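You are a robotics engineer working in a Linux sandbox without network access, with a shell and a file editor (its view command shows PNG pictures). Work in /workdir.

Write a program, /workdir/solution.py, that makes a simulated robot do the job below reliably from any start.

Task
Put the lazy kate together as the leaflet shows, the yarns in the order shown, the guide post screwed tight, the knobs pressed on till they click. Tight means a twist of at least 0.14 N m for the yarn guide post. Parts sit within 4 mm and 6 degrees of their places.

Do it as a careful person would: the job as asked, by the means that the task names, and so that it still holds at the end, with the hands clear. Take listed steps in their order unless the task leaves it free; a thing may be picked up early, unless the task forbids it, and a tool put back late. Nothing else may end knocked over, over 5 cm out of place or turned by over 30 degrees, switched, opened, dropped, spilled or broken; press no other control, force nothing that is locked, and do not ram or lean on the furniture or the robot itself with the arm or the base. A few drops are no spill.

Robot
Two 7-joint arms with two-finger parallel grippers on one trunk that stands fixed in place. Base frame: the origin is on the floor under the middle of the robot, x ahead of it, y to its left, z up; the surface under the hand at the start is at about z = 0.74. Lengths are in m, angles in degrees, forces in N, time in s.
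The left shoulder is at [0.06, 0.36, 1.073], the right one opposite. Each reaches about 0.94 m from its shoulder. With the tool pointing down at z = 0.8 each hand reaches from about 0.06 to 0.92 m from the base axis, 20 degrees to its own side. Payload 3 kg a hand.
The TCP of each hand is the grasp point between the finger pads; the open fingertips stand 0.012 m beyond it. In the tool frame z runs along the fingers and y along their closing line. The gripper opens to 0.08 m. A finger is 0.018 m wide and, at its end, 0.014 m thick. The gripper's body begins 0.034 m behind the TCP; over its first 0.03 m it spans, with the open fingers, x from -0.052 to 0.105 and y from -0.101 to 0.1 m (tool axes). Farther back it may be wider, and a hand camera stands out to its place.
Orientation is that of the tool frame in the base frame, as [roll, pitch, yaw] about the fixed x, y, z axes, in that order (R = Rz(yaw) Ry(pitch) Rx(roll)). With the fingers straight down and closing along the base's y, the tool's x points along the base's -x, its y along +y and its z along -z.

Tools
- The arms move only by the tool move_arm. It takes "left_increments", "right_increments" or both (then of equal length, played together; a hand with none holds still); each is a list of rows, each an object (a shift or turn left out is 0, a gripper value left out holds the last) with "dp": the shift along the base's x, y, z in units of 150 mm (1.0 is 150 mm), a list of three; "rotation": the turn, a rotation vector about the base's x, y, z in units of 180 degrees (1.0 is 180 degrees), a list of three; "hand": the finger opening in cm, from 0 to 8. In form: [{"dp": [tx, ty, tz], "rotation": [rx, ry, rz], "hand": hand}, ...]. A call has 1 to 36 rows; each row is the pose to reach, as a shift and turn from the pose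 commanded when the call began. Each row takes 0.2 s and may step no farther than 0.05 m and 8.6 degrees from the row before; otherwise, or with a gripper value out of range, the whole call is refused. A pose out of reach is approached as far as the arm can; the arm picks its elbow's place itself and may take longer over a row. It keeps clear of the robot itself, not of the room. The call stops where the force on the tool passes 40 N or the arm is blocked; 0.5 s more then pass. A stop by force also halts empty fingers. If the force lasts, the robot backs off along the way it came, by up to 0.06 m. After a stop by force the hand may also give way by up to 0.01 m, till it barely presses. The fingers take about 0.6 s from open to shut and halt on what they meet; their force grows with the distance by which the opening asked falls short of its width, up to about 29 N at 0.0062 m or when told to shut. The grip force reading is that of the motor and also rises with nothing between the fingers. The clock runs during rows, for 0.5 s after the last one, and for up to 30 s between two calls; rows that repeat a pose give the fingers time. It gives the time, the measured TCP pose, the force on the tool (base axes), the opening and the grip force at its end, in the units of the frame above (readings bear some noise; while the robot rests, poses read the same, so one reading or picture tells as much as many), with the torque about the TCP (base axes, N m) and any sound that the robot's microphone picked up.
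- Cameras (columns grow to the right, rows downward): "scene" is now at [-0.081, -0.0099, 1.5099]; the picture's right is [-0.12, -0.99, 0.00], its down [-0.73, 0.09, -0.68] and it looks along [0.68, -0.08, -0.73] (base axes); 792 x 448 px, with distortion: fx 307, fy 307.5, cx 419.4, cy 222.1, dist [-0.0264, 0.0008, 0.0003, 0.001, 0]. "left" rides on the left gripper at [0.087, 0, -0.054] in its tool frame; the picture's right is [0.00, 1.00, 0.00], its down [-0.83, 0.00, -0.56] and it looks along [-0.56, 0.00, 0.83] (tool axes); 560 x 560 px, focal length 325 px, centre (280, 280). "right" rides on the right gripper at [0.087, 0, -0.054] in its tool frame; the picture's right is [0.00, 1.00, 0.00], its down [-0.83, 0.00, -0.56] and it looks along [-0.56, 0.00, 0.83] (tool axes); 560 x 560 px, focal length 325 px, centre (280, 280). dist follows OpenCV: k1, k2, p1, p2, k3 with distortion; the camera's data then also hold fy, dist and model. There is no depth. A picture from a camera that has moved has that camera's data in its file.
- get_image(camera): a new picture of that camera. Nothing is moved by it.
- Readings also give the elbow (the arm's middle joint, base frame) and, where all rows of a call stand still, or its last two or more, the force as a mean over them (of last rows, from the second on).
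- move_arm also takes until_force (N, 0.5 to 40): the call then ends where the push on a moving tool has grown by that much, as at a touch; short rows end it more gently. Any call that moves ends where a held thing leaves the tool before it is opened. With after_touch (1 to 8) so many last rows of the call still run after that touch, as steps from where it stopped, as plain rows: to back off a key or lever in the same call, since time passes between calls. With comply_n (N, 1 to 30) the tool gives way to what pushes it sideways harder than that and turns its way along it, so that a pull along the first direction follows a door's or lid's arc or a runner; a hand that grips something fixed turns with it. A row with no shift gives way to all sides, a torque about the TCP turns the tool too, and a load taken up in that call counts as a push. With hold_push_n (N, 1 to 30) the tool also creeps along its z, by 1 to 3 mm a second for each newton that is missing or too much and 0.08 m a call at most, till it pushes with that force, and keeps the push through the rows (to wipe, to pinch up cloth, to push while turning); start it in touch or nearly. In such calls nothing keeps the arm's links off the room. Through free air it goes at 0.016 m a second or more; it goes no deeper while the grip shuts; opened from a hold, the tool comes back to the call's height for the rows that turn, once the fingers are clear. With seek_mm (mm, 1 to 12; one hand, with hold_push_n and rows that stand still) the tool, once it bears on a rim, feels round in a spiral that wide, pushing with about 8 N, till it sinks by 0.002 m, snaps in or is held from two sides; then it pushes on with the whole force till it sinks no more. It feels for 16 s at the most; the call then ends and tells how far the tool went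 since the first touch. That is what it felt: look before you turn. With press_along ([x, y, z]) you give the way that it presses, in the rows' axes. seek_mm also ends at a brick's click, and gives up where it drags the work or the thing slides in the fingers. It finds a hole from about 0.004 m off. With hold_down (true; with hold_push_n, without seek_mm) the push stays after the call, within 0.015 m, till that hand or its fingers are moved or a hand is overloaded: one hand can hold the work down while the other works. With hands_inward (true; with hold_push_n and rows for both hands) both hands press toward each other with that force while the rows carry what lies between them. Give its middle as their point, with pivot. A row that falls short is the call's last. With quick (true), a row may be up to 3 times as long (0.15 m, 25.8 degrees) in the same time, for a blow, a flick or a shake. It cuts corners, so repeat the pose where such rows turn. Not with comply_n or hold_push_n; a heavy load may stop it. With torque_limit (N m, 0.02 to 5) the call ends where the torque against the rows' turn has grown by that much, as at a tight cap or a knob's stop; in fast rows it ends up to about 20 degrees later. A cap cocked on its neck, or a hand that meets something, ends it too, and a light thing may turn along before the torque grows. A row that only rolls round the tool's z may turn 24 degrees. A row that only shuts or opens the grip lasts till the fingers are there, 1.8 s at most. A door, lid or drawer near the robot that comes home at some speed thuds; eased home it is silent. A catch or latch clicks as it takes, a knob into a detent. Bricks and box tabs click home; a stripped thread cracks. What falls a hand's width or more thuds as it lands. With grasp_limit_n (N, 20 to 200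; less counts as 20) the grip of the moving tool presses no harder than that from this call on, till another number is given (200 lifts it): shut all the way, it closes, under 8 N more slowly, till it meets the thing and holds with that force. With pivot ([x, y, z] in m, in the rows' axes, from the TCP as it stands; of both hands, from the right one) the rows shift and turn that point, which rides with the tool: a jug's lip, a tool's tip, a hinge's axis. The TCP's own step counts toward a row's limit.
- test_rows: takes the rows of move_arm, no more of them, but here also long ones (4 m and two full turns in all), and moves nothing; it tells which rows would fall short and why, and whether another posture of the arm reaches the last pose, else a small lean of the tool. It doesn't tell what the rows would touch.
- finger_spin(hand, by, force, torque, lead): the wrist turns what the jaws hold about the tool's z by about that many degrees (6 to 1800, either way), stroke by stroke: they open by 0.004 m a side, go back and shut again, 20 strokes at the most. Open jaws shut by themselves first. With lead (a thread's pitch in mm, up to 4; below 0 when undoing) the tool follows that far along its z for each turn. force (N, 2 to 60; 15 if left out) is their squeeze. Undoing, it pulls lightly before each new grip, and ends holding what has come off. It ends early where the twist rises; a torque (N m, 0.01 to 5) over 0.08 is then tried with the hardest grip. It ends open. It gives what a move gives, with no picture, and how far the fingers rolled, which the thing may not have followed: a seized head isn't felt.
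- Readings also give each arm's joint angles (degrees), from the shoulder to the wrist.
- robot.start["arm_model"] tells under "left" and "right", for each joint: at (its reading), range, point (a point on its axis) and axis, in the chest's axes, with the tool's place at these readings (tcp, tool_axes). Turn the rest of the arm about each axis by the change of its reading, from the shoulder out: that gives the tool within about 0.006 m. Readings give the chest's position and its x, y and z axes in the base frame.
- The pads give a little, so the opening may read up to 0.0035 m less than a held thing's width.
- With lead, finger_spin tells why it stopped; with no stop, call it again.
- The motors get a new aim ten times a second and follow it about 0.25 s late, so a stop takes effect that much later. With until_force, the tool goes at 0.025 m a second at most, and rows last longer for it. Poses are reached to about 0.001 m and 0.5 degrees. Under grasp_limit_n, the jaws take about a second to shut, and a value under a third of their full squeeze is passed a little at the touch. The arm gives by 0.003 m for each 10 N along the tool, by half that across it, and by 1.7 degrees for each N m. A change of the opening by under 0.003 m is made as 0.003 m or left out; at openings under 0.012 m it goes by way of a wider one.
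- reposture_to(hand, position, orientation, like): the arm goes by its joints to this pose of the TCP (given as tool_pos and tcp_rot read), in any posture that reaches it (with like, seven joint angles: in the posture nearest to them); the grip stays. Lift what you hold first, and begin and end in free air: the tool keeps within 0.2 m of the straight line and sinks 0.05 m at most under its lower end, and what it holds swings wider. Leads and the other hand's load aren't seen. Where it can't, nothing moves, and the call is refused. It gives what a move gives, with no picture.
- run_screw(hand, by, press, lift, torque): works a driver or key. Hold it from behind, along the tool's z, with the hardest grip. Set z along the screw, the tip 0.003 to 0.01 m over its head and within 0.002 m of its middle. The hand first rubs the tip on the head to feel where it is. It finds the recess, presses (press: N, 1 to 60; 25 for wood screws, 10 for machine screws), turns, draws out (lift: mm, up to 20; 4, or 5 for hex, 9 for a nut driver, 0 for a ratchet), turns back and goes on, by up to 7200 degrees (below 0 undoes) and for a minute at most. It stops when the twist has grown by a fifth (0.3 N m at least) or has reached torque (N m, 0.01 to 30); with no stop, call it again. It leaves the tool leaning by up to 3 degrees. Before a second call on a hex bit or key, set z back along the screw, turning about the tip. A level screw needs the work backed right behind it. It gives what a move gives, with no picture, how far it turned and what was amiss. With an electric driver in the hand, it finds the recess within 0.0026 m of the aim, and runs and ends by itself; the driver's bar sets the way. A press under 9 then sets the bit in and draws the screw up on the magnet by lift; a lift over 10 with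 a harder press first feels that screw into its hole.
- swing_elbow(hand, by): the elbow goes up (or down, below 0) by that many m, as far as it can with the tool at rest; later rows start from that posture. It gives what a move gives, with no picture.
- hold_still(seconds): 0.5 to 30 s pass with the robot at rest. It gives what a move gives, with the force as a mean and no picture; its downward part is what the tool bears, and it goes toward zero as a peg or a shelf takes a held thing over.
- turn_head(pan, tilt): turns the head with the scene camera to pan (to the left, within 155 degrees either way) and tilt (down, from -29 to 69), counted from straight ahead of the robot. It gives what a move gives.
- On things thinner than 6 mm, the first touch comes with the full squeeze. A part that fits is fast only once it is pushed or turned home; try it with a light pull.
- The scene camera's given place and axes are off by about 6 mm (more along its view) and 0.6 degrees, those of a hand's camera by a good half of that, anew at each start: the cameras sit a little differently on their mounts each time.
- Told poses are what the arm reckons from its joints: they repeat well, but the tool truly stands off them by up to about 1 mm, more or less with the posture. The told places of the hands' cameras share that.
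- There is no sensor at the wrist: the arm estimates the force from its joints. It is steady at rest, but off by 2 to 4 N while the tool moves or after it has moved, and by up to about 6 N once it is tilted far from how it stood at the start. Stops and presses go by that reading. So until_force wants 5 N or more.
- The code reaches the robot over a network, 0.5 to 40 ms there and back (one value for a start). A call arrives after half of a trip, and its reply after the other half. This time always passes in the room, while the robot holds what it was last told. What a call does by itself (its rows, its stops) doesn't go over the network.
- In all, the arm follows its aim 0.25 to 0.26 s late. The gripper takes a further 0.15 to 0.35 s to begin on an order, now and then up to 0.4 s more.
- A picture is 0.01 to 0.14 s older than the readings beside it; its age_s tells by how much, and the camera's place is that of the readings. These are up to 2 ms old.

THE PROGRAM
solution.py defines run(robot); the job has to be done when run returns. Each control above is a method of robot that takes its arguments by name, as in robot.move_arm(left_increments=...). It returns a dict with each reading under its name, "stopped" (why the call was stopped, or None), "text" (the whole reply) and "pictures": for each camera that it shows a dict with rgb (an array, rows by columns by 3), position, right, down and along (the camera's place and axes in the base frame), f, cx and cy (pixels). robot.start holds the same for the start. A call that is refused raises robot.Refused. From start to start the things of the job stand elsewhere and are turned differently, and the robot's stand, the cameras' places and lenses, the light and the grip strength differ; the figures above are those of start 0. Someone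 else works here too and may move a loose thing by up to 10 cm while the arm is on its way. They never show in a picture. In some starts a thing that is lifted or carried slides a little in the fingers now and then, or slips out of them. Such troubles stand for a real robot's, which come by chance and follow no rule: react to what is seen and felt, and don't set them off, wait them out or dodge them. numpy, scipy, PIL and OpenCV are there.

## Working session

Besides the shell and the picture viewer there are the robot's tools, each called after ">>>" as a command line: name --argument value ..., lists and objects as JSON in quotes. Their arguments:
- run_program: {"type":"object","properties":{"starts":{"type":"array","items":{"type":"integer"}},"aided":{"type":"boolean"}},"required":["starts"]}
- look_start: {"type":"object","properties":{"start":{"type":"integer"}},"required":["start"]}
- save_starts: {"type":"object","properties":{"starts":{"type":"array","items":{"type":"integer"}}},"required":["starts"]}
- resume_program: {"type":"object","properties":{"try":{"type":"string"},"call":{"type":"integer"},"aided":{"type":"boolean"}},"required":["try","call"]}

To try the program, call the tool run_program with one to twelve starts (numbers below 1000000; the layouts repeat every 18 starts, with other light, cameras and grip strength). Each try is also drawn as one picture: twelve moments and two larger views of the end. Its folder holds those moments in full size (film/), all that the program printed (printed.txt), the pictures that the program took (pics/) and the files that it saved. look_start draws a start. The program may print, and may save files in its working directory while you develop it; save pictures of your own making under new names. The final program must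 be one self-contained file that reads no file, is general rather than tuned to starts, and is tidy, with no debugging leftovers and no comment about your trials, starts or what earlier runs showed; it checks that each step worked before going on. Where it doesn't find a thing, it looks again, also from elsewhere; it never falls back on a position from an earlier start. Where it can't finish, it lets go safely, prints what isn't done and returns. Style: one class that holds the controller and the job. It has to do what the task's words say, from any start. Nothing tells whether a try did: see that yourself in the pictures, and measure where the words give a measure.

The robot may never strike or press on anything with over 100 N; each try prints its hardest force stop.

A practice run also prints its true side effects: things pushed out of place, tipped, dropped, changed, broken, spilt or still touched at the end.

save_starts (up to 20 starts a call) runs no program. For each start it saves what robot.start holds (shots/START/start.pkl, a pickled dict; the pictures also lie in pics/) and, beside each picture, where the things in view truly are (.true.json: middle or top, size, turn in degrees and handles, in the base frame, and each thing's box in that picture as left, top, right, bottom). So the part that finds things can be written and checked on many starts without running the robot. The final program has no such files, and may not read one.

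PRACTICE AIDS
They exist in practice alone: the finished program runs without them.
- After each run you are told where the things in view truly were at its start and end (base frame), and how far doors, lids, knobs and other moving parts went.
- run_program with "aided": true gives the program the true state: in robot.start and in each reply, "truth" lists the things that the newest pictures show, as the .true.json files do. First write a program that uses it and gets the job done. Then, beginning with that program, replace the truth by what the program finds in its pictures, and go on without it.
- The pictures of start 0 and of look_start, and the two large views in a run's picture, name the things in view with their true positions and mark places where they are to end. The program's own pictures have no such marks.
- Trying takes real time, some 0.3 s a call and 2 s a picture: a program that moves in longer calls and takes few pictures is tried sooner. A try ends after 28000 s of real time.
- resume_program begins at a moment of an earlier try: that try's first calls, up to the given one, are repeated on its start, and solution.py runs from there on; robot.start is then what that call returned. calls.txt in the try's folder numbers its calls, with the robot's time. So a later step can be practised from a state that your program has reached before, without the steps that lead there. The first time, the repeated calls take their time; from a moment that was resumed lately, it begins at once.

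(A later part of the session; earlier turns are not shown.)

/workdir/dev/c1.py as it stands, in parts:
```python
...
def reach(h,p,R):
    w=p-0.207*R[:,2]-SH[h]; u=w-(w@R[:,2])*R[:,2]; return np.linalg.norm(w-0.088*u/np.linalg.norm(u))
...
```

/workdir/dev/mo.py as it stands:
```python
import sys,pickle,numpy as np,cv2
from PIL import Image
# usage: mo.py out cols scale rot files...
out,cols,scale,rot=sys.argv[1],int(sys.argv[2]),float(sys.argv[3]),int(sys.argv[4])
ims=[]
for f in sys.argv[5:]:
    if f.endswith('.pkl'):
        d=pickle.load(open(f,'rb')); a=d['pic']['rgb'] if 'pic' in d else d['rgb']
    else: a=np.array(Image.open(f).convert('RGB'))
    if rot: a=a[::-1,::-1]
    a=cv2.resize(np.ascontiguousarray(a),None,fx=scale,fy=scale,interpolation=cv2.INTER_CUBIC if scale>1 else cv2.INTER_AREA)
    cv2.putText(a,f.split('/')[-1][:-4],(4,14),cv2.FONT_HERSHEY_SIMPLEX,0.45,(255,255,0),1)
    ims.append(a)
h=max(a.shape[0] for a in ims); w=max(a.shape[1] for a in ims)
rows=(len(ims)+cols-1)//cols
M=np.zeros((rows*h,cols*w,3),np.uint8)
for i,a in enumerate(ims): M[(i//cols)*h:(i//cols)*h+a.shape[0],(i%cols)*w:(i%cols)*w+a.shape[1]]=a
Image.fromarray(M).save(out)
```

>>> run_program --starts '[0,1,2,3,5,6,9,11,12,13,14,16]' --aided true

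```text
start 0: the program ran to its end; ended at 127 s after 109 calls; force stops 0; side effects: none; picture: runs/010_start0/film.png
truly, at the start (base frame, m): steel spindle middle [0.785, 0.195, 0.814], turned -90.0 degrees; cork brake pad middle [0.547, 0.089, 0.752], turned -137.0 degrees; red yarn bobbin middle [0.571, -0.241, 0.788], turned 52.0 degrees; steel spindle middle [0.785, 0.25, 0.814], turned -90.0 degrees; cork brake pad middle [0.86, 0.357, 0.75], turned -106.0 degrees; white yarn bobbin middle [0.846, -0.372, 0.788], turned 47.0 degrees; steel spindle middle [0.785, 0.305, 0.814], turned -90.0 degrees; cork brake pad middle [0.853, 0.258, 0.752], turned 64.0 degrees; blue yarn bobbin middle [0.849, -0.28, 0.788], turned 111.0 degrees; end knob middle [0.685, 0.196, 0.759], turned 93.0 degrees; end knob middle [0.553, 0.147, 0.759], turned -41.0 degrees; end knob middle [0.753, 0.37, 0.759], turned -6.0 degrees; yarn guide post middle [0.641, -0.378, 0.761], turned 161.0 degrees; kate base middle [0.675, -0.02, 0.77], turned -90.0 degrees; grey work board middle [0.695, -0.02, 0.757], turned -90.0 degrees
truly, at the end (base frame, m): steel spindle middle [0.785, 0.195, 0.814], turned -90.0 degrees; cork brake pad middle [0.547, 0.089, 0.752], turned -137.0 degrees; red yarn bobbin middle [0.571, -0.241, 0.788], turned 52.0 degrees; steel spindle middle [0.785, 0.25, 0.814], turned -90.0 degrees; cork brake pad middle [0.86, 0.357, 0.75], turned -106.0 degrees; white yarn bobbin middle [0.846, -0.372, 0.788], turned 47.0 degrees; steel spindle middle [0.785, 0.305, 0.814], turned -90.0 degrees; cork brake pad middle [0.853, 0.258, 0.752], turned 64.0 degrees; blue yarn bobbin middle [0.849, -0.28, 0.788], turned 111.0 degrees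; end knob middle [0.685, 0.196, 0.759], turned 93.0 degrees; end knob middle [0.553, 0.147, 0.759], turned -41.0 degrees; end knob middle [0.753, 0.37, 0.759], turned -6.0 degrees; yarn guide post middle [0.641, -0.378, 0.761], turned 161.0 degrees
err mean [ 0.04 -0.01  0.    0.   -0.02 -0.01] sd [0.32 0.36 0.45 0.13 0.13 0.17]

start 1: the program ran to its end; ended at 138 s after 116 calls; force stops 0; side effects: none; picture: runs/010_start1/film.png
truly, at the start (base frame, m): steel spindle middle [0.735, 0.195, 0.814], turned -90.0 degrees; cork brake pad middle [0.487, 0.149, 0.751], turned 168.0 degrees; red yarn bobbin middle [0.734, -0.26, 0.788], turned 135.0 degrees; steel spindle middle [0.735, 0.25, 0.814], turned -90.0 degrees; cork brake pad middle [0.795, 0.251, 0.752], turned 45.0 degrees; white yarn bobbin middle [0.753, -0.402, 0.788], turned -14.0 degrees; steel spindle middle [0.735, 0.305, 0.814], turned -90.0 degrees; cork brake pad middle [0.485, 0.227, 0.751], turned -137.0 degrees; blue yarn bobbin middle [0.5, -0.26, 0.788], turned -155.0 degrees; end knob middle [0.745, 0.345, 0.759], turned 60.0 degrees; end knob middle [0.519, 0.391, 0.755], turned 98.0 degrees; end knob middle [0.546, 0.186, 0.759], turned -160.0 degrees; yarn guide post middle [0.589, -0.403, 0.761], turned 120.0 degrees; kate base middle [0.625, -0.02, 0.77], turned -90.0 degrees; grey work board middle [0.645, -0.02, 0.757], turned -90.0 degrees
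truly, at the end (base frame, m): steel spindle middle [0.735, 0.195, 0.814], turned -90.0 degrees; cork brake pad middle [0.487, 0.149, 0.751], turned 168.0 degrees; red yarn bobbin middle [0.734, -0.26, 0.788], turned 135.0 degrees; steel spindle middle [0.735, 0.25, 0.814], turned -90.0 degrees; cork brake pad middle [0.795, 0.251, 0.752], turned 45.0 degrees; white yarn bobbin middle [0.753, -0.402, 0.788], turned -14.0 degrees; steel spindle middle [0.735, 0.305, 0.814], turned -90.0 degrees; cork brake pad middle [0.485, 0.227, 0.751], turned -137.0 degrees; blue yarn bobbin middle [0.5, -0.26, 0.788], turned -155.0 degrees; end knob middle [0.745, 0.345, 0.759], turned 60.0 degrees; end knob middle [0.519, 0.391, 0.755], turned 98.0 degrees; end knob middle [0.546, 0.186, 0.759], turned -160.0 degrees; yarn guide post middle [0.589, -0.403, 0.761], turned 120.0 degrees
err mean [-0.07  0.33 -0.07 -0.01  0.05 -0.04] sd [0.39 0.43 0.39 0.12 0.11 0.13]

start 2: the program ran to its end; ended at 133 s after 112 calls; force stops 0; side effects: none; picture: runs/010_start2/film.png
truly, at the start (base frame, m): steel spindle middle [0.685, 0.245, 0.814], turned -90.0 degrees; cork brake pad middle [0.516, 0.44, 0.75], turned -21.0 degrees; red yarn bobbin middle [0.444, -0.077, 0.788], turned 69.0 degrees; steel spindle middle [0.685, 0.3, 0.814], turned -90.0 degrees; cork brake pad middle [0.74, 0.355, 0.752], turned -62.0 degrees; white yarn bobbin middle [0.449, -0.223, 0.788], turned 151.0 degrees; steel spindle middle [0.685, 0.355, 0.814], turned -90.0 degrees; cork brake pad middle [0.668, 0.409, 0.752], turned -76.0 degrees; blue yarn bobbin middle [0.669, -0.383, 0.786], turned 0.0 degrees; end knob middle [0.474, 0.219, 0.759], turned -52.0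 degrees; end knob middle [0.592, 0.295, 0.759], turned 102.0 degrees; end knob middle [0.445, 0.082, 0.759], turned 156.0 degrees; yarn guide post middle [0.485, -0.361, 0.761], turned -31.0 degrees; kate base middle [0.575, 0.03, 0.77], turned -90.0 degrees; grey work board middle [0.595, 0.03, 0.757], turned -90.0 degrees
truly, at the end (base frame, m): steel spindle middle [0.685, 0.245, 0.814], turned -90.0 degrees; cork brake pad middle [0.516, 0.44, 0.75], turned -21.0 degrees; red yarn bobbin middle [0.444, -0.077, 0.788], turned 69.0 degrees; steel spindle middle [0.685, 0.3, 0.814], turned -90.0 degrees; cork brake pad middle [0.74, 0.355, 0.752], turned -62.0 degrees; white yarn bobbin middle [0.449, -0.223, 0.788], turned 151.0 degrees; steel spindle middle [0.685, 0.355, 0.814], turned -90.0 degrees; cork brake pad middle [0.668, 0.409, 0.752], turned -76.0 degrees; blue yarn bobbin middle [0.669, -0.383, 0.786], turned 0.0 degrees; end knob middle [0.474, 0.219, 0.759], turned -52.0 degrees; end knob middle [0.592, 0.295, 0.759], turned 102.0 degrees; end knob middle [0.445, 0.082, 0.759], turned 156.0 degrees; yarn guide post middle [0.485, -0.361, 0.761], turned -31.0 degrees
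err mean [0.1  0.09 0.15 0.01 0.04 0.07] sd [0.36 0.42 0.34 0.14 0.13 0.14]

start 3: the program ran to its end; ended at 128 s after 109 calls; force stops 0; side effects: none; picture: runs/010_start3/film.png
truly, at the start (base frame, m): steel spindle middle [0.735, 0.045, 0.814], turned -90.0 degrees; cork brake pad middle [0.65, 0.035, 0.752], turned -90.0 degrees; red yarn bobbin middle [0.751, -0.436, 0.788], turned -16.0 degrees; steel spindle middle [0.735, 0.1, 0.814], turned -90.0 degrees; cork brake pad middle [0.502, -0.02, 0.752], turned 106.0 degrees; white yarn bobbin middle [0.627, -0.478, 0.788], turned 75.0 degrees; steel spindle middle [0.735, 0.155, 0.814], turned -90.0 degrees; cork brake pad middle [0.807, 0.166, 0.751], turned -3.0 degrees; blue yarn bobbin middle [0.504, -0.364, 0.788], turned -154.0 degrees; end knob middle [0.554, 0.014, 0.759], turned 91.0 degrees; end knob middle [0.677, 0.214, 0.759], turned -7.0 degrees; end knob middle [0.63, 0.228, 0.759], turned 23.0 degrees; yarn guide post middle [0.6, -0.556, 0.761], turned 36.0 degrees; kate base middle [0.625, -0.17, 0.77], turned -90.0 degrees; grey work board middle [0.645, -0.17, 0.757], turned -90.0 degrees
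truly, at the end (base frame, m): steel spindle middle [0.735, 0.045, 0.814], turned -90.0 degrees; cork brake pad middle [0.65, 0.035, 0.752], turned -90.0 degrees; red yarn bobbin middle [0.751, -0.436, 0.788], turned -16.0 degrees; steel spindle middle [0.735, 0.1, 0.814], turned -90.0 degrees; cork brake pad middle [0.502, -0.02, 0.752], turned 106.0 degrees; white yarn bobbin middle [0.627, -0.478, 0.788], turned 75.0 degrees; steel spindle middle [0.735, 0.155, 0.814], turned -90.0 degrees; cork brake pad middle [0.807, 0.166, 0.751], turned -3.0 degrees; blue yarn bobbin middle [0.504, -0.364, 0.788], turned -154.0 degrees; end knob middle [0.554, 0.014, 0.759], turned 91.0 degrees; end knob middle [0.677, 0.214, 0.759], turned -7.0 degrees; end knob middle [0.63, 0.228, 0.759], turned 23.0 degrees; yarn guide post middle [0.6, -0.556, 0.761], turned 36.0 degrees
err mean [-0.06  0.23 -0.13  0.02 -0.02 -0.01] sd [0.44 0.39 0.43 0.12 0.13 0.16]

start 5: the program ran to its end; ended at 130 s after 109 calls; force stops 0; side effects: none; picture: runs/010_start5/film.png
truly, at the start (base frame, m): steel spindle middle [0.735, 0.095, 0.814], turned -90.0 degrees; cork brake pad middle [0.776, 0.263, 0.752], turned 144.0 degrees; red yarn bobbin middle [0.603, -0.332, 0.788], turned -64.0 degrees; steel spindle middle [0.735, 0.15, 0.814], turned -90.0 degrees; cork brake pad middle [0.485, -0.065, 0.751], turned 14.0 degrees; white yarn bobbin middle [0.814, -0.492, 0.786], turned -59.0 degrees; steel spindle middle [0.735, 0.205, 0.814], turned -90.0 degrees; cork brake pad middle [0.793, 0.123, 0.752], turned 114.0 degrees; blue yarn bobbin middle [0.634, -0.535, 0.785], turned 54.0 degrees; end knob middle [0.492, -0.178, 0.759], turned -169.0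 degrees; end knob middle [0.656, 0.247, 0.759], turned 13.0 degrees; end knob middle [0.581, 0.173, 0.759], turned -61.0 degrees; yarn guide post middle [0.502, -0.432, 0.761], turned -128.0 degrees; kate base middle [0.625, -0.12, 0.77], turned -90.0 degrees; grey work board middle [0.645, -0.12, 0.757], turned -90.0 degrees; lazy kate leaflet middle [0.931, -0.148, 0.873], turned -87.0 degrees
truly, at the end (base frame, m): steel spindle middle [0.735, 0.095, 0.814], turned -90.0 degrees; cork brake pad middle [0.776, 0.263, 0.752], turned 144.0 degrees; red yarn bobbin middle [0.603, -0.332, 0.788], turned -64.0 degrees; steel spindle middle [0.735, 0.15, 0.814], turned -90.0 degrees; cork brake pad middle [0.485, -0.065, 0.751], turned 14.0 degrees; white yarn bobbin middle [0.814, -0.492, 0.786], turned -59.0 degrees; steel spindle middle [0.735, 0.205, 0.814], turned -90.0 degrees; cork brake pad middle [0.793, 0.123, 0.752], turned 114.0 degrees; blue yarn bobbin middle [0.634, -0.535, 0.785], turned 54.0 degrees; end knob middle [0.492, -0.178, 0.759], turned -169.0 degrees; end knob middle [0.656, 0.247, 0.759], turned 13.0 degrees; end knob middle [0.581, 0.173, 0.759], turned -61.0 degrees; yarn guide post middle [0.502, -0.432, 0.761], turned -128.0 degrees
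err mean [-0.06  0.13 -0.14  0.   -0.01 -0.02] sd [0.36 0.4  0.39 0.14 0.12 0.16]

start 6: the program ran to its end; ended at 127 s after 109 calls; force stops 0; side effects: none; picture: runs/010_start6/film.png
truly, at the start (base frame, m): steel spindle middle [0.685, 0.195, 0.814], turned -90.0 degrees; cork brake pad middle [0.621, 0.391, 0.75], turned 78.0 degrees; red yarn bobbin middle [0.653, -0.418, 0.788], turned 2.0 degrees; steel spindle middle [0.685, 0.25, 0.814], turned -90.0 degrees; cork brake pad middle [0.443, 0.026, 0.752], turned 84.0 degrees; white yarn bobbin middle [0.575, -0.31, 0.788], turned 63.0 degrees; steel spindle middle [0.685, 0.305, 0.814], turned -90.0 degrees; cork brake pad middle [0.576, 0.181, 0.752], turned -93.0 degrees; blue yarn bobbin middle [0.747, -0.292, 0.788], turned -31.0 degrees; end knob middle [0.398, 0.135, 0.751], turned 60.0 degrees; end knob middle [0.564, 0.364, 0.759], turned -38.0 degrees; end knob middle [0.723, 0.339, 0.759], turned 168.0 degrees; yarn guide post middle [0.45, -0.309, 0.761], turned -27.0 degrees; kate base middle [0.575, -0.02, 0.77], turned -90.0 degrees; grey work board middle [0.595, -0.02, 0.757], turned -90.0 degrees; lazy kate leaflet middle [0.884, -0.02, 0.873], turned -90.0 degrees
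truly, at the end (base frame, m): steel spindle middle [0.685, 0.195, 0.814], turned -90.0 degrees; cork brake pad middle [0.621, 0.391, 0.75], turned 78.0 degrees; red yarn bobbin middle [0.653, -0.418, 0.788], turned 2.0 degrees; steel spindle middle [0.685, 0.25, 0.814], turned -90.0 degrees; cork brake pad middle [0.443, 0.026, 0.752], turned 84.0 degrees; white yarn bobbin middle [0.575, -0.31, 0.788], turned 63.0 degrees; steel spindle middle [0.685, 0.305, 0.814], turned -90.0 degrees; cork brake pad middle [0.576, 0.181, 0.752], turned -93.0 degrees; blue yarn bobbin middle [0.747, -0.292, 0.788], turned -31.0 degrees; end knob middle [0.398, 0.135, 0.751], turned 60.0 degrees; end knob middle [0.564, 0.364, 0.759], turned -38.0 degrees; end knob middle [0.723, 0.339, 0.759], turned 168.0 degrees; yarn guide post middle [0.45, -0.309, 0.761], turned -27.0 degrees
err mean [ 0.25  0.19  0.08  0.01 -0.01 -0.01] sd [0.42 0.38 0.37 0.15 0.13 0.15]

start 9: the program ran to its end; ended at 135 s after 116 calls; force stops 0; side effects: none; picture: runs/010_start9/film.png
truly, at the start (base frame, m): steel spindle middle [0.685, 0.195, 0.814], turned -90.0 degrees; cork brake pad middle [0.503, 0.244, 0.752], turned -47.0 degrees; red yarn bobbin middle [0.459, -0.112, 0.788], turned 176.0 degrees; steel spindle middle [0.685, 0.25, 0.814], turned -90.0 degrees; cork brake pad middle [0.748, 0.209, 0.752], turned -166.0 degrees; white yarn bobbin middle [0.451, -0.216, 0.788], turned 72.0 degrees; steel spindle middle [0.685, 0.305, 0.814], turned -90.0 degrees; cork brake pad middle [0.641, 0.345, 0.752], turned -113.0 degrees; blue yarn bobbin middle [0.722, -0.258, 0.788], turned 32.0 degrees; end knob middle [0.453, 0.402, 0.752], turned 1.0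 degrees; end knob middle [0.419, 0.021, 0.752], turned -92.0 degrees; end knob middle [0.454, 0.155, 0.759], turned 123.0 degrees; yarn guide post middle [0.516, -0.323, 0.761], turned -51.0 degrees; kate base middle [0.575, -0.02, 0.77], turned -90.0 degrees; grey work board middle [0.595, -0.02, 0.757], turned -90.0 degrees
truly, at the end (base frame, m): steel spindle middle [0.685, 0.195, 0.814], turned -90.0 degrees; cork brake pad middle [0.503, 0.244, 0.752], turned -47.0 degrees; red yarn bobbin middle [0.459, -0.112, 0.788], turned 176.0 degrees; steel spindle middle [0.685, 0.25, 0.814], turned -90.0 degrees; cork brake pad middle [0.748, 0.209, 0.752], turned -166.0 degrees; white yarn bobbin middle [0.451, -0.216, 0.788], turned 72.0 degrees; steel spindle middle [0.685, 0.305, 0.814], turned -90.0 degrees; cork brake pad middle [0.641, 0.345, 0.752], turned -113.0 degrees; blue yarn bobbin middle [0.722, -0.258, 0.788], turned 32.0 degrees; end knob middle [0.453, 0.402, 0.752], turned 1.0 degrees; end knob middle [0.419, 0.021, 0.752], turned -92.0 degrees; end knob middle [0.454, 0.155, 0.759], turned 123.0 degrees; yarn guide post middle [0.516, -0.323, 0.761], turned -51.0 degrees
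err mean [-0.03 -0.09  0.11 -0.03  0.04  0.03] sd [0.34 0.47 0.32 0.15 0.1  0.16]

start 11: the program ran to its end; ended at 127 s after 108 calls; force stops 0; side effects: none; picture: runs/010_start11/film.png
truly, at the start (base frame, m): steel spindle middle [0.685, 0.095, 0.814], turned -90.0 degrees; cork brake pad middle [0.462, 0.103, 0.752], turned 93.0 degrees; red yarn bobbin middle [0.423, -0.274, 0.785], turned -168.0 degrees; steel spindle middle [0.685, 0.15, 0.814], turned -90.0 degrees; cork brake pad middle [0.613, 0.256, 0.752], turned -127.0 degrees; white yarn bobbin middle [0.455, -0.099, 0.788], turned -174.0 degrees; steel spindle middle [0.685, 0.205, 0.814], turned -90.0 degrees; cork brake pad middle [0.731, 0.276, 0.752], turned 110.0 degrees; blue yarn bobbin middle [0.463, -0.385, 0.788], turned 49.0 degrees; end knob middle [0.747, 0.144, 0.759], turned -35.0 degrees; end knob middle [0.549, 0.165, 0.759], turned 123.0 degrees; end knob middle [0.449, 0.011, 0.759], turned -80.0 degrees; yarn guide post middle [0.463, -0.464, 0.761], turned 29.0 degrees; kate base middle [0.575, -0.12, 0.77], turned -90.0 degrees; grey work board middle [0.595, -0.12, 0.757], turned -90.0 degrees; lazy kate leaflet middle [0.888, -0.12, 0.873], turned -92.0 degrees
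truly, at the end (base frame, m): steel spindle middle [0.685, 0.095, 0.814], turned -90.0 degrees; cork brake pad middle [0.462, 0.103, 0.752], turned 93.0 degrees; red yarn bobbin middle [0.423, -0.274, 0.785], turned -168.0 degrees; steel spindle middle [0.685, 0.15, 0.814], turned -90.0 degrees; cork brake pad middle [0.613, 0.256, 0.752], turned -127.0 degrees; white yarn bobbin middle [0.455, -0.099, 0.788], turned -174.0 degrees; steel spindle middle [0.685, 0.205, 0.814], turned -90.0 degrees; cork brake pad middle [0.731, 0.276, 0.752], turned 110.0 degrees; blue yarn bobbin middle [0.463, -0.385, 0.788], turned 49.0 degrees; end knob middle [0.747, 0.144, 0.759], turned -35.0 degrees; end knob middle [0.549, 0.165, 0.759], turned 123.0 degrees; end knob middle [0.449, 0.011, 0.759], turned -80.0 degrees; yarn guide post middle [0.463, -0.464, 0.761], turned 29.0 degrees
err mean [-0.34 -0.1   0.11 -0.04 -0.04  0.03] sd [0.43 0.34 0.33 0.14 0.12 0.14]

start 12: the program ran to its end; ended at 131 s after 109 calls; force stops 0; side effects: none; picture: runs/010_start12/film.png
truly, at the start (base frame, m): steel spindle middle [0.785, 0.095, 0.814], turned -90.0 degrees; cork brake pad middle [0.599, 0.246, 0.752], turned -94.0 degrees; red yarn bobbin middle [0.554, -0.314, 0.788], turned 119.0 degrees; steel spindle middle [0.785, 0.15, 0.814], turned -90.0 degrees; cork brake pad middle [0.857, 0.243, 0.751], turned -146.0 degrees; white yarn bobbin middle [0.767, -0.497, 0.788], turned 102.0 degrees; steel spindle middle [0.785, 0.205, 0.814], turned -90.0 degrees; cork brake pad middle [0.746, 0.275, 0.752], turned -41.0 degrees; blue yarn bobbin middle [0.687, -0.461, 0.788], turned -66.0 degrees; end knob middle [0.712, 0.137, 0.759],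 turned 22.0 degrees; end knob middle [0.576, 0.118, 0.759], turned 54.0 degrees; end knob middle [0.84, 0.141, 0.759], turned -112.0 degrees; yarn guide post middle [0.599, -0.444, 0.761], turned -126.0 degrees; kate base middle [0.675, -0.12, 0.77], turned -90.0 degrees; grey work board middle [0.695, -0.12, 0.757], turned -90.0 degrees
truly, at the end (base frame, m): steel spindle middle [0.785, 0.095, 0.814], turned -90.0 degrees; cork brake pad middle [0.599, 0.246, 0.752], turned -94.0 degrees; red yarn bobbin middle [0.554, -0.314, 0.788], turned 119.0 degrees; steel spindle middle [0.785, 0.15, 0.814], turned -90.0 degrees; cork brake pad middle [0.857, 0.243, 0.751], turned -146.0 degrees; white yarn bobbin middle [0.767, -0.497, 0.788], turned 102.0 degrees; steel spindle middle [0.785, 0.205, 0.814], turned -90.0 degrees; cork brake pad middle [0.746, 0.275, 0.752], turned -41.0 degrees; blue yarn bobbin middle [0.687, -0.461, 0.788], turned -66.0 degrees; end knob middle [0.712, 0.137, 0.759], turned 22.0 degrees; end knob middle [0.576, 0.118, 0.759], turned 54.0 degrees; end knob middle [0.84, 0.141, 0.759], turned -112.0 degrees; yarn guide post middle [0.599, -0.444, 0.761], turned -126.0 degrees
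err mean [ 0.    0.32 -0.02  0.02 -0.   -0.  ] sd [0.37 0.33 0.44 0.13 0.13 0.15]

start 13: the program ran to its end; ended at 128 s after 109 calls; force stops 0; side effects: none; picture: runs/010_start13/film.png
truly, at the start (base frame, m): steel spindle middle [0.685, 0.145, 0.814], turned -90.0 degrees; cork brake pad middle [0.742, 0.229, 0.752], turned 156.0 degrees; red yarn bobbin middle [0.658, -0.403, 0.788], turned 61.0 degrees; steel spindle middle [0.685, 0.2, 0.814], turned -90.0 degrees; cork brake pad middle [0.533, 0.261, 0.752], turned 88.0 degrees; white yarn bobbin middle [0.531, -0.334, 0.788], turned 64.0 degrees; steel spindle middle [0.685, 0.255, 0.814], turned -90.0 degrees; cork brake pad middle [0.614, 0.238, 0.752], turned 149.0 degrees; blue yarn bobbin middle [0.748, -0.409, 0.788], turned 145.0 degrees; end knob middle [0.46, 0.009, 0.759], turned -13.0 degrees; end knob middle [0.427, 0.06, 0.755], turned 22.0 degrees; end knob middle [0.683, 0.311, 0.759], turned -97.0 degrees; yarn guide post middle [0.51, -0.397, 0.761], turned -105.0 degrees; kate base middle [0.575, -0.07, 0.77], turned -90.0 degrees; grey work board middle [0.595, -0.07, 0.757], turned -90.0 degrees; lazy kate leaflet middle [0.891, -0.043, 0.873], turned -90.0 degrees
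truly, at the end (base frame, m): steel spindle middle [0.685, 0.145, 0.814], turned -90.0 degrees; cork brake pad middle [0.742, 0.229, 0.752], turned 156.0 degrees; red yarn bobbin middle [0.658, -0.403, 0.788], turned 61.0 degrees; steel spindle middle [0.685, 0.2, 0.814], turned -90.0 degrees; cork brake pad middle [0.533, 0.261, 0.752], turned 88.0 degrees; white yarn bobbin middle [0.531, -0.334, 0.788], turned 64.0 degrees; steel spindle middle [0.685, 0.255, 0.814], turned -90.0 degrees; cork brake pad middle [0.614, 0.238, 0.752], turned 149.0 degrees; blue yarn bobbin middle [0.748, -0.409, 0.788], turned 145.0 degrees; end knob middle [0.46, 0.009, 0.759], turned -13.0 degrees; end knob middle [0.427, 0.06, 0.755], turned 22.0 degrees; end knob middle [0.683, 0.311, 0.759], turned -97.0 degrees; yarn guide post middle [0.51, -0.397, 0.761], turned -105.0 degrees
err mean [-0.22 -0.01 -0.05 -0.07 -0.01 -0.02] sd [0.32 0.32 0.38 0.13 0.13 0.15]

start 14: the program ran to its end; ended at 135 s after 113 calls; force stops 0; side effects: none; picture: runs/010_start14/film.png
truly, at the start (base frame, m): steel spindle middle [0.685, 0.245, 0.814], turned -90.0 degrees; cork brake pad middle [0.528, 0.434, 0.751], turned -139.0 degrees; red yarn bobbin middle [0.672, -0.356, 0.788], turned -113.0 degrees; steel spindle middle [0.685, 0.3, 0.814], turned -90.0 degrees; cork brake pad middle [0.436, 0.208, 0.751], turned 154.0 degrees; white yarn bobbin middle [0.45, -0.168, 0.788], turned 157.0 degrees; steel spindle middle [0.685, 0.355, 0.814], turned -90.0 degrees; cork brake pad middle [0.734, 0.255, 0.752], turned -117.0 degrees; blue yarn bobbin middle [0.767, -0.239, 0.785], turned 99.0 degrees; end knob middle [0.473, -0.052, 0.759], turned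 -122.0 degrees; end knob middle [0.692, 0.419, 0.759], turned -38.0 degrees; end knob middle [0.747, 0.326, 0.759], turned 63.0 degrees; yarn guide post middle [0.514, -0.278, 0.761], turned 36.0 degrees; kate base middle [0.575, 0.03, 0.77], turned -90.0 degrees; grey work board middle [0.595, 0.03, 0.757], turned -90.0 degrees; lazy kate leaflet middle [0.892, 0.062, 0.873], turned -93.0 degrees
truly, at the end (base frame, m): steel spindle middle [0.685, 0.245, 0.814], turned -90.0 degrees; cork brake pad middle [0.528, 0.434, 0.751], turned -139.0 degrees; red yarn bobbin middle [0.672, -0.356, 0.788], turned -113.0 degrees; steel spindle middle [0.685, 0.3, 0.814], turned -90.0 degrees; cork brake pad middle [0.436, 0.208, 0.751], turned 154.0 degrees; white yarn bobbin middle [0.45, -0.168, 0.788], turned 157.0 degrees; steel spindle middle [0.685, 0.355, 0.814], turned -90.0 degrees; cork brake pad middle [0.734, 0.255, 0.752], turned -117.0 degrees; blue yarn bobbin middle [0.767, -0.239, 0.785], turned 99.0 degrees; end knob middle [0.473, -0.052, 0.759], turned -122.0 degrees; end knob middle [0.692, 0.419, 0.759], turned -38.0 degrees; end knob middle [0.747, 0.326, 0.759], turned 63.0 degrees; yarn guide post middle [0.514, -0.278, 0.761], turned 36.0 degrees
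err mean [-0.08  0.23 -0.02 -0.02  0.03  0.01] sd [0.41 0.34 0.4  0.12 0.13 0.16]

start 16: the program ran to its end; ended at 129 s after 112 calls; force stops 0; side effects: none; picture: runs/010_start16/film.png
truly, at the start (base frame, m): steel spindle middle [0.685, 0.195, 0.814], turned -90.0 degrees; cork brake pad middle [0.527, 0.302, 0.752], turned -100.0 degrees; red yarn bobbin middle [0.763, -0.322, 0.786], turned 104.0 degrees; steel spindle middle [0.685, 0.25, 0.814], turned -90.0 degrees; cork brake pad middle [0.433, 0.183, 0.75], turned -126.0 degrees; white yarn bobbin middle [0.668, -0.419, 0.788], turned 163.0 degrees; steel spindle middle [0.685, 0.305, 0.814], turned -90.0 degrees; cork brake pad middle [0.745, 0.37, 0.752], turned -163.0 degrees; blue yarn bobbin middle [0.482, -0.252, 0.788], turned -75.0 degrees; end knob middle [0.603, 0.246, 0.759], turned -174.0 degrees; end knob middle [0.442, -0.005, 0.759], turned -42.0 degrees; end knob middle [0.495, 0.369, 0.759], turned -20.0 degrees; yarn guide post middle [0.49, -0.351, 0.761], turned -105.0 degrees; kate base middle [0.575, -0.02, 0.77], turned -90.0 degrees; grey work board middle [0.595, -0.02, 0.757], turned -90.0 degrees; lazy kate leaflet middle [0.889, 0.033, 0.873], turned -89.0 degrees
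truly, at the end (base frame, m): steel spindle middle [0.685, 0.195, 0.814], turned -90.0 degrees; cork brake pad middle [0.527, 0.302, 0.752], turned -100.0 degrees; red yarn bobbin middle [0.763, -0.322, 0.786], turned 104.0 degrees; steel spindle middle [0.685, 0.25, 0.814], turned -90.0 degrees; cork brake pad middle [0.433, 0.183, 0.75], turned -126.0 degrees; white yarn bobbin middle [0.668, -0.419, 0.788], turned 163.0 degrees; steel spindle middle [0.685, 0.305, 0.814], turned -90.0 degrees; cork brake pad middle [0.745, 0.37, 0.752], turned -163.0 degrees; blue yarn bobbin middle [0.482, -0.252, 0.788], turned -75.0 degrees; end knob middle [0.603, 0.246, 0.759], turned -174.0 degrees; end knob middle [0.442, -0.005, 0.759], turned -42.0 degrees; end knob middle [0.495, 0.369, 0.759], turned -20.0 degrees; yarn guide post middle [0.49, -0.351, 0.761], turned -105.0 degrees
err mean [-0.06  0.06  0.04 -0.02 -0.03 -0.  ] sd [0.34 0.43 0.34 0.16 0.12 0.14]
```

```bash
cd /workdir
python3 dev/mo.py dev/o.png 4 0.7 1 runs/010_start{0,1,2,3,5,6,9,11,12,13,14,16}/leaf.pkl
```

```text
(no output)
```

View /workdir/dev/o.png

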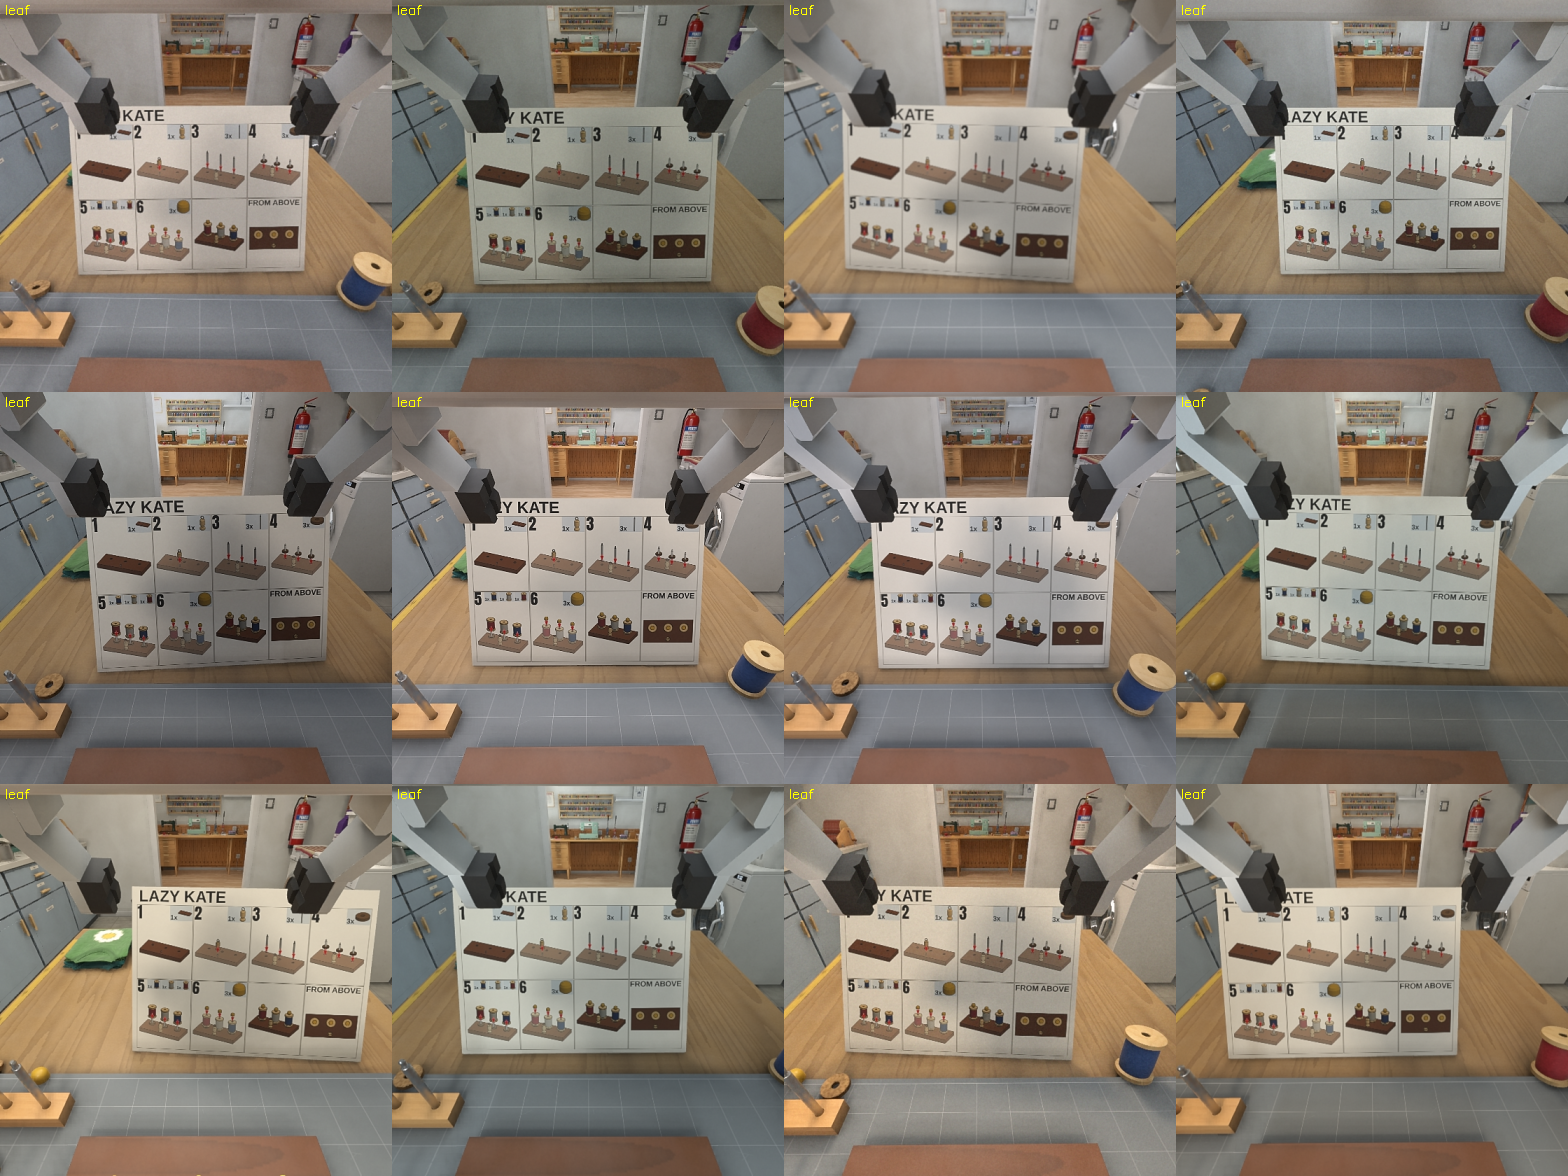

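```bash
cd /workdir; python3 dev/mo.py dev/o.png 4 0.7 1 runs/010_start{1,5,9,11}/sur_left_1.pkl runs/010_start{2,5,12,13}/sur_right_1.pkl runs/010_start{1,5,9,12}/first.pkl
```

```text
(no output)
```

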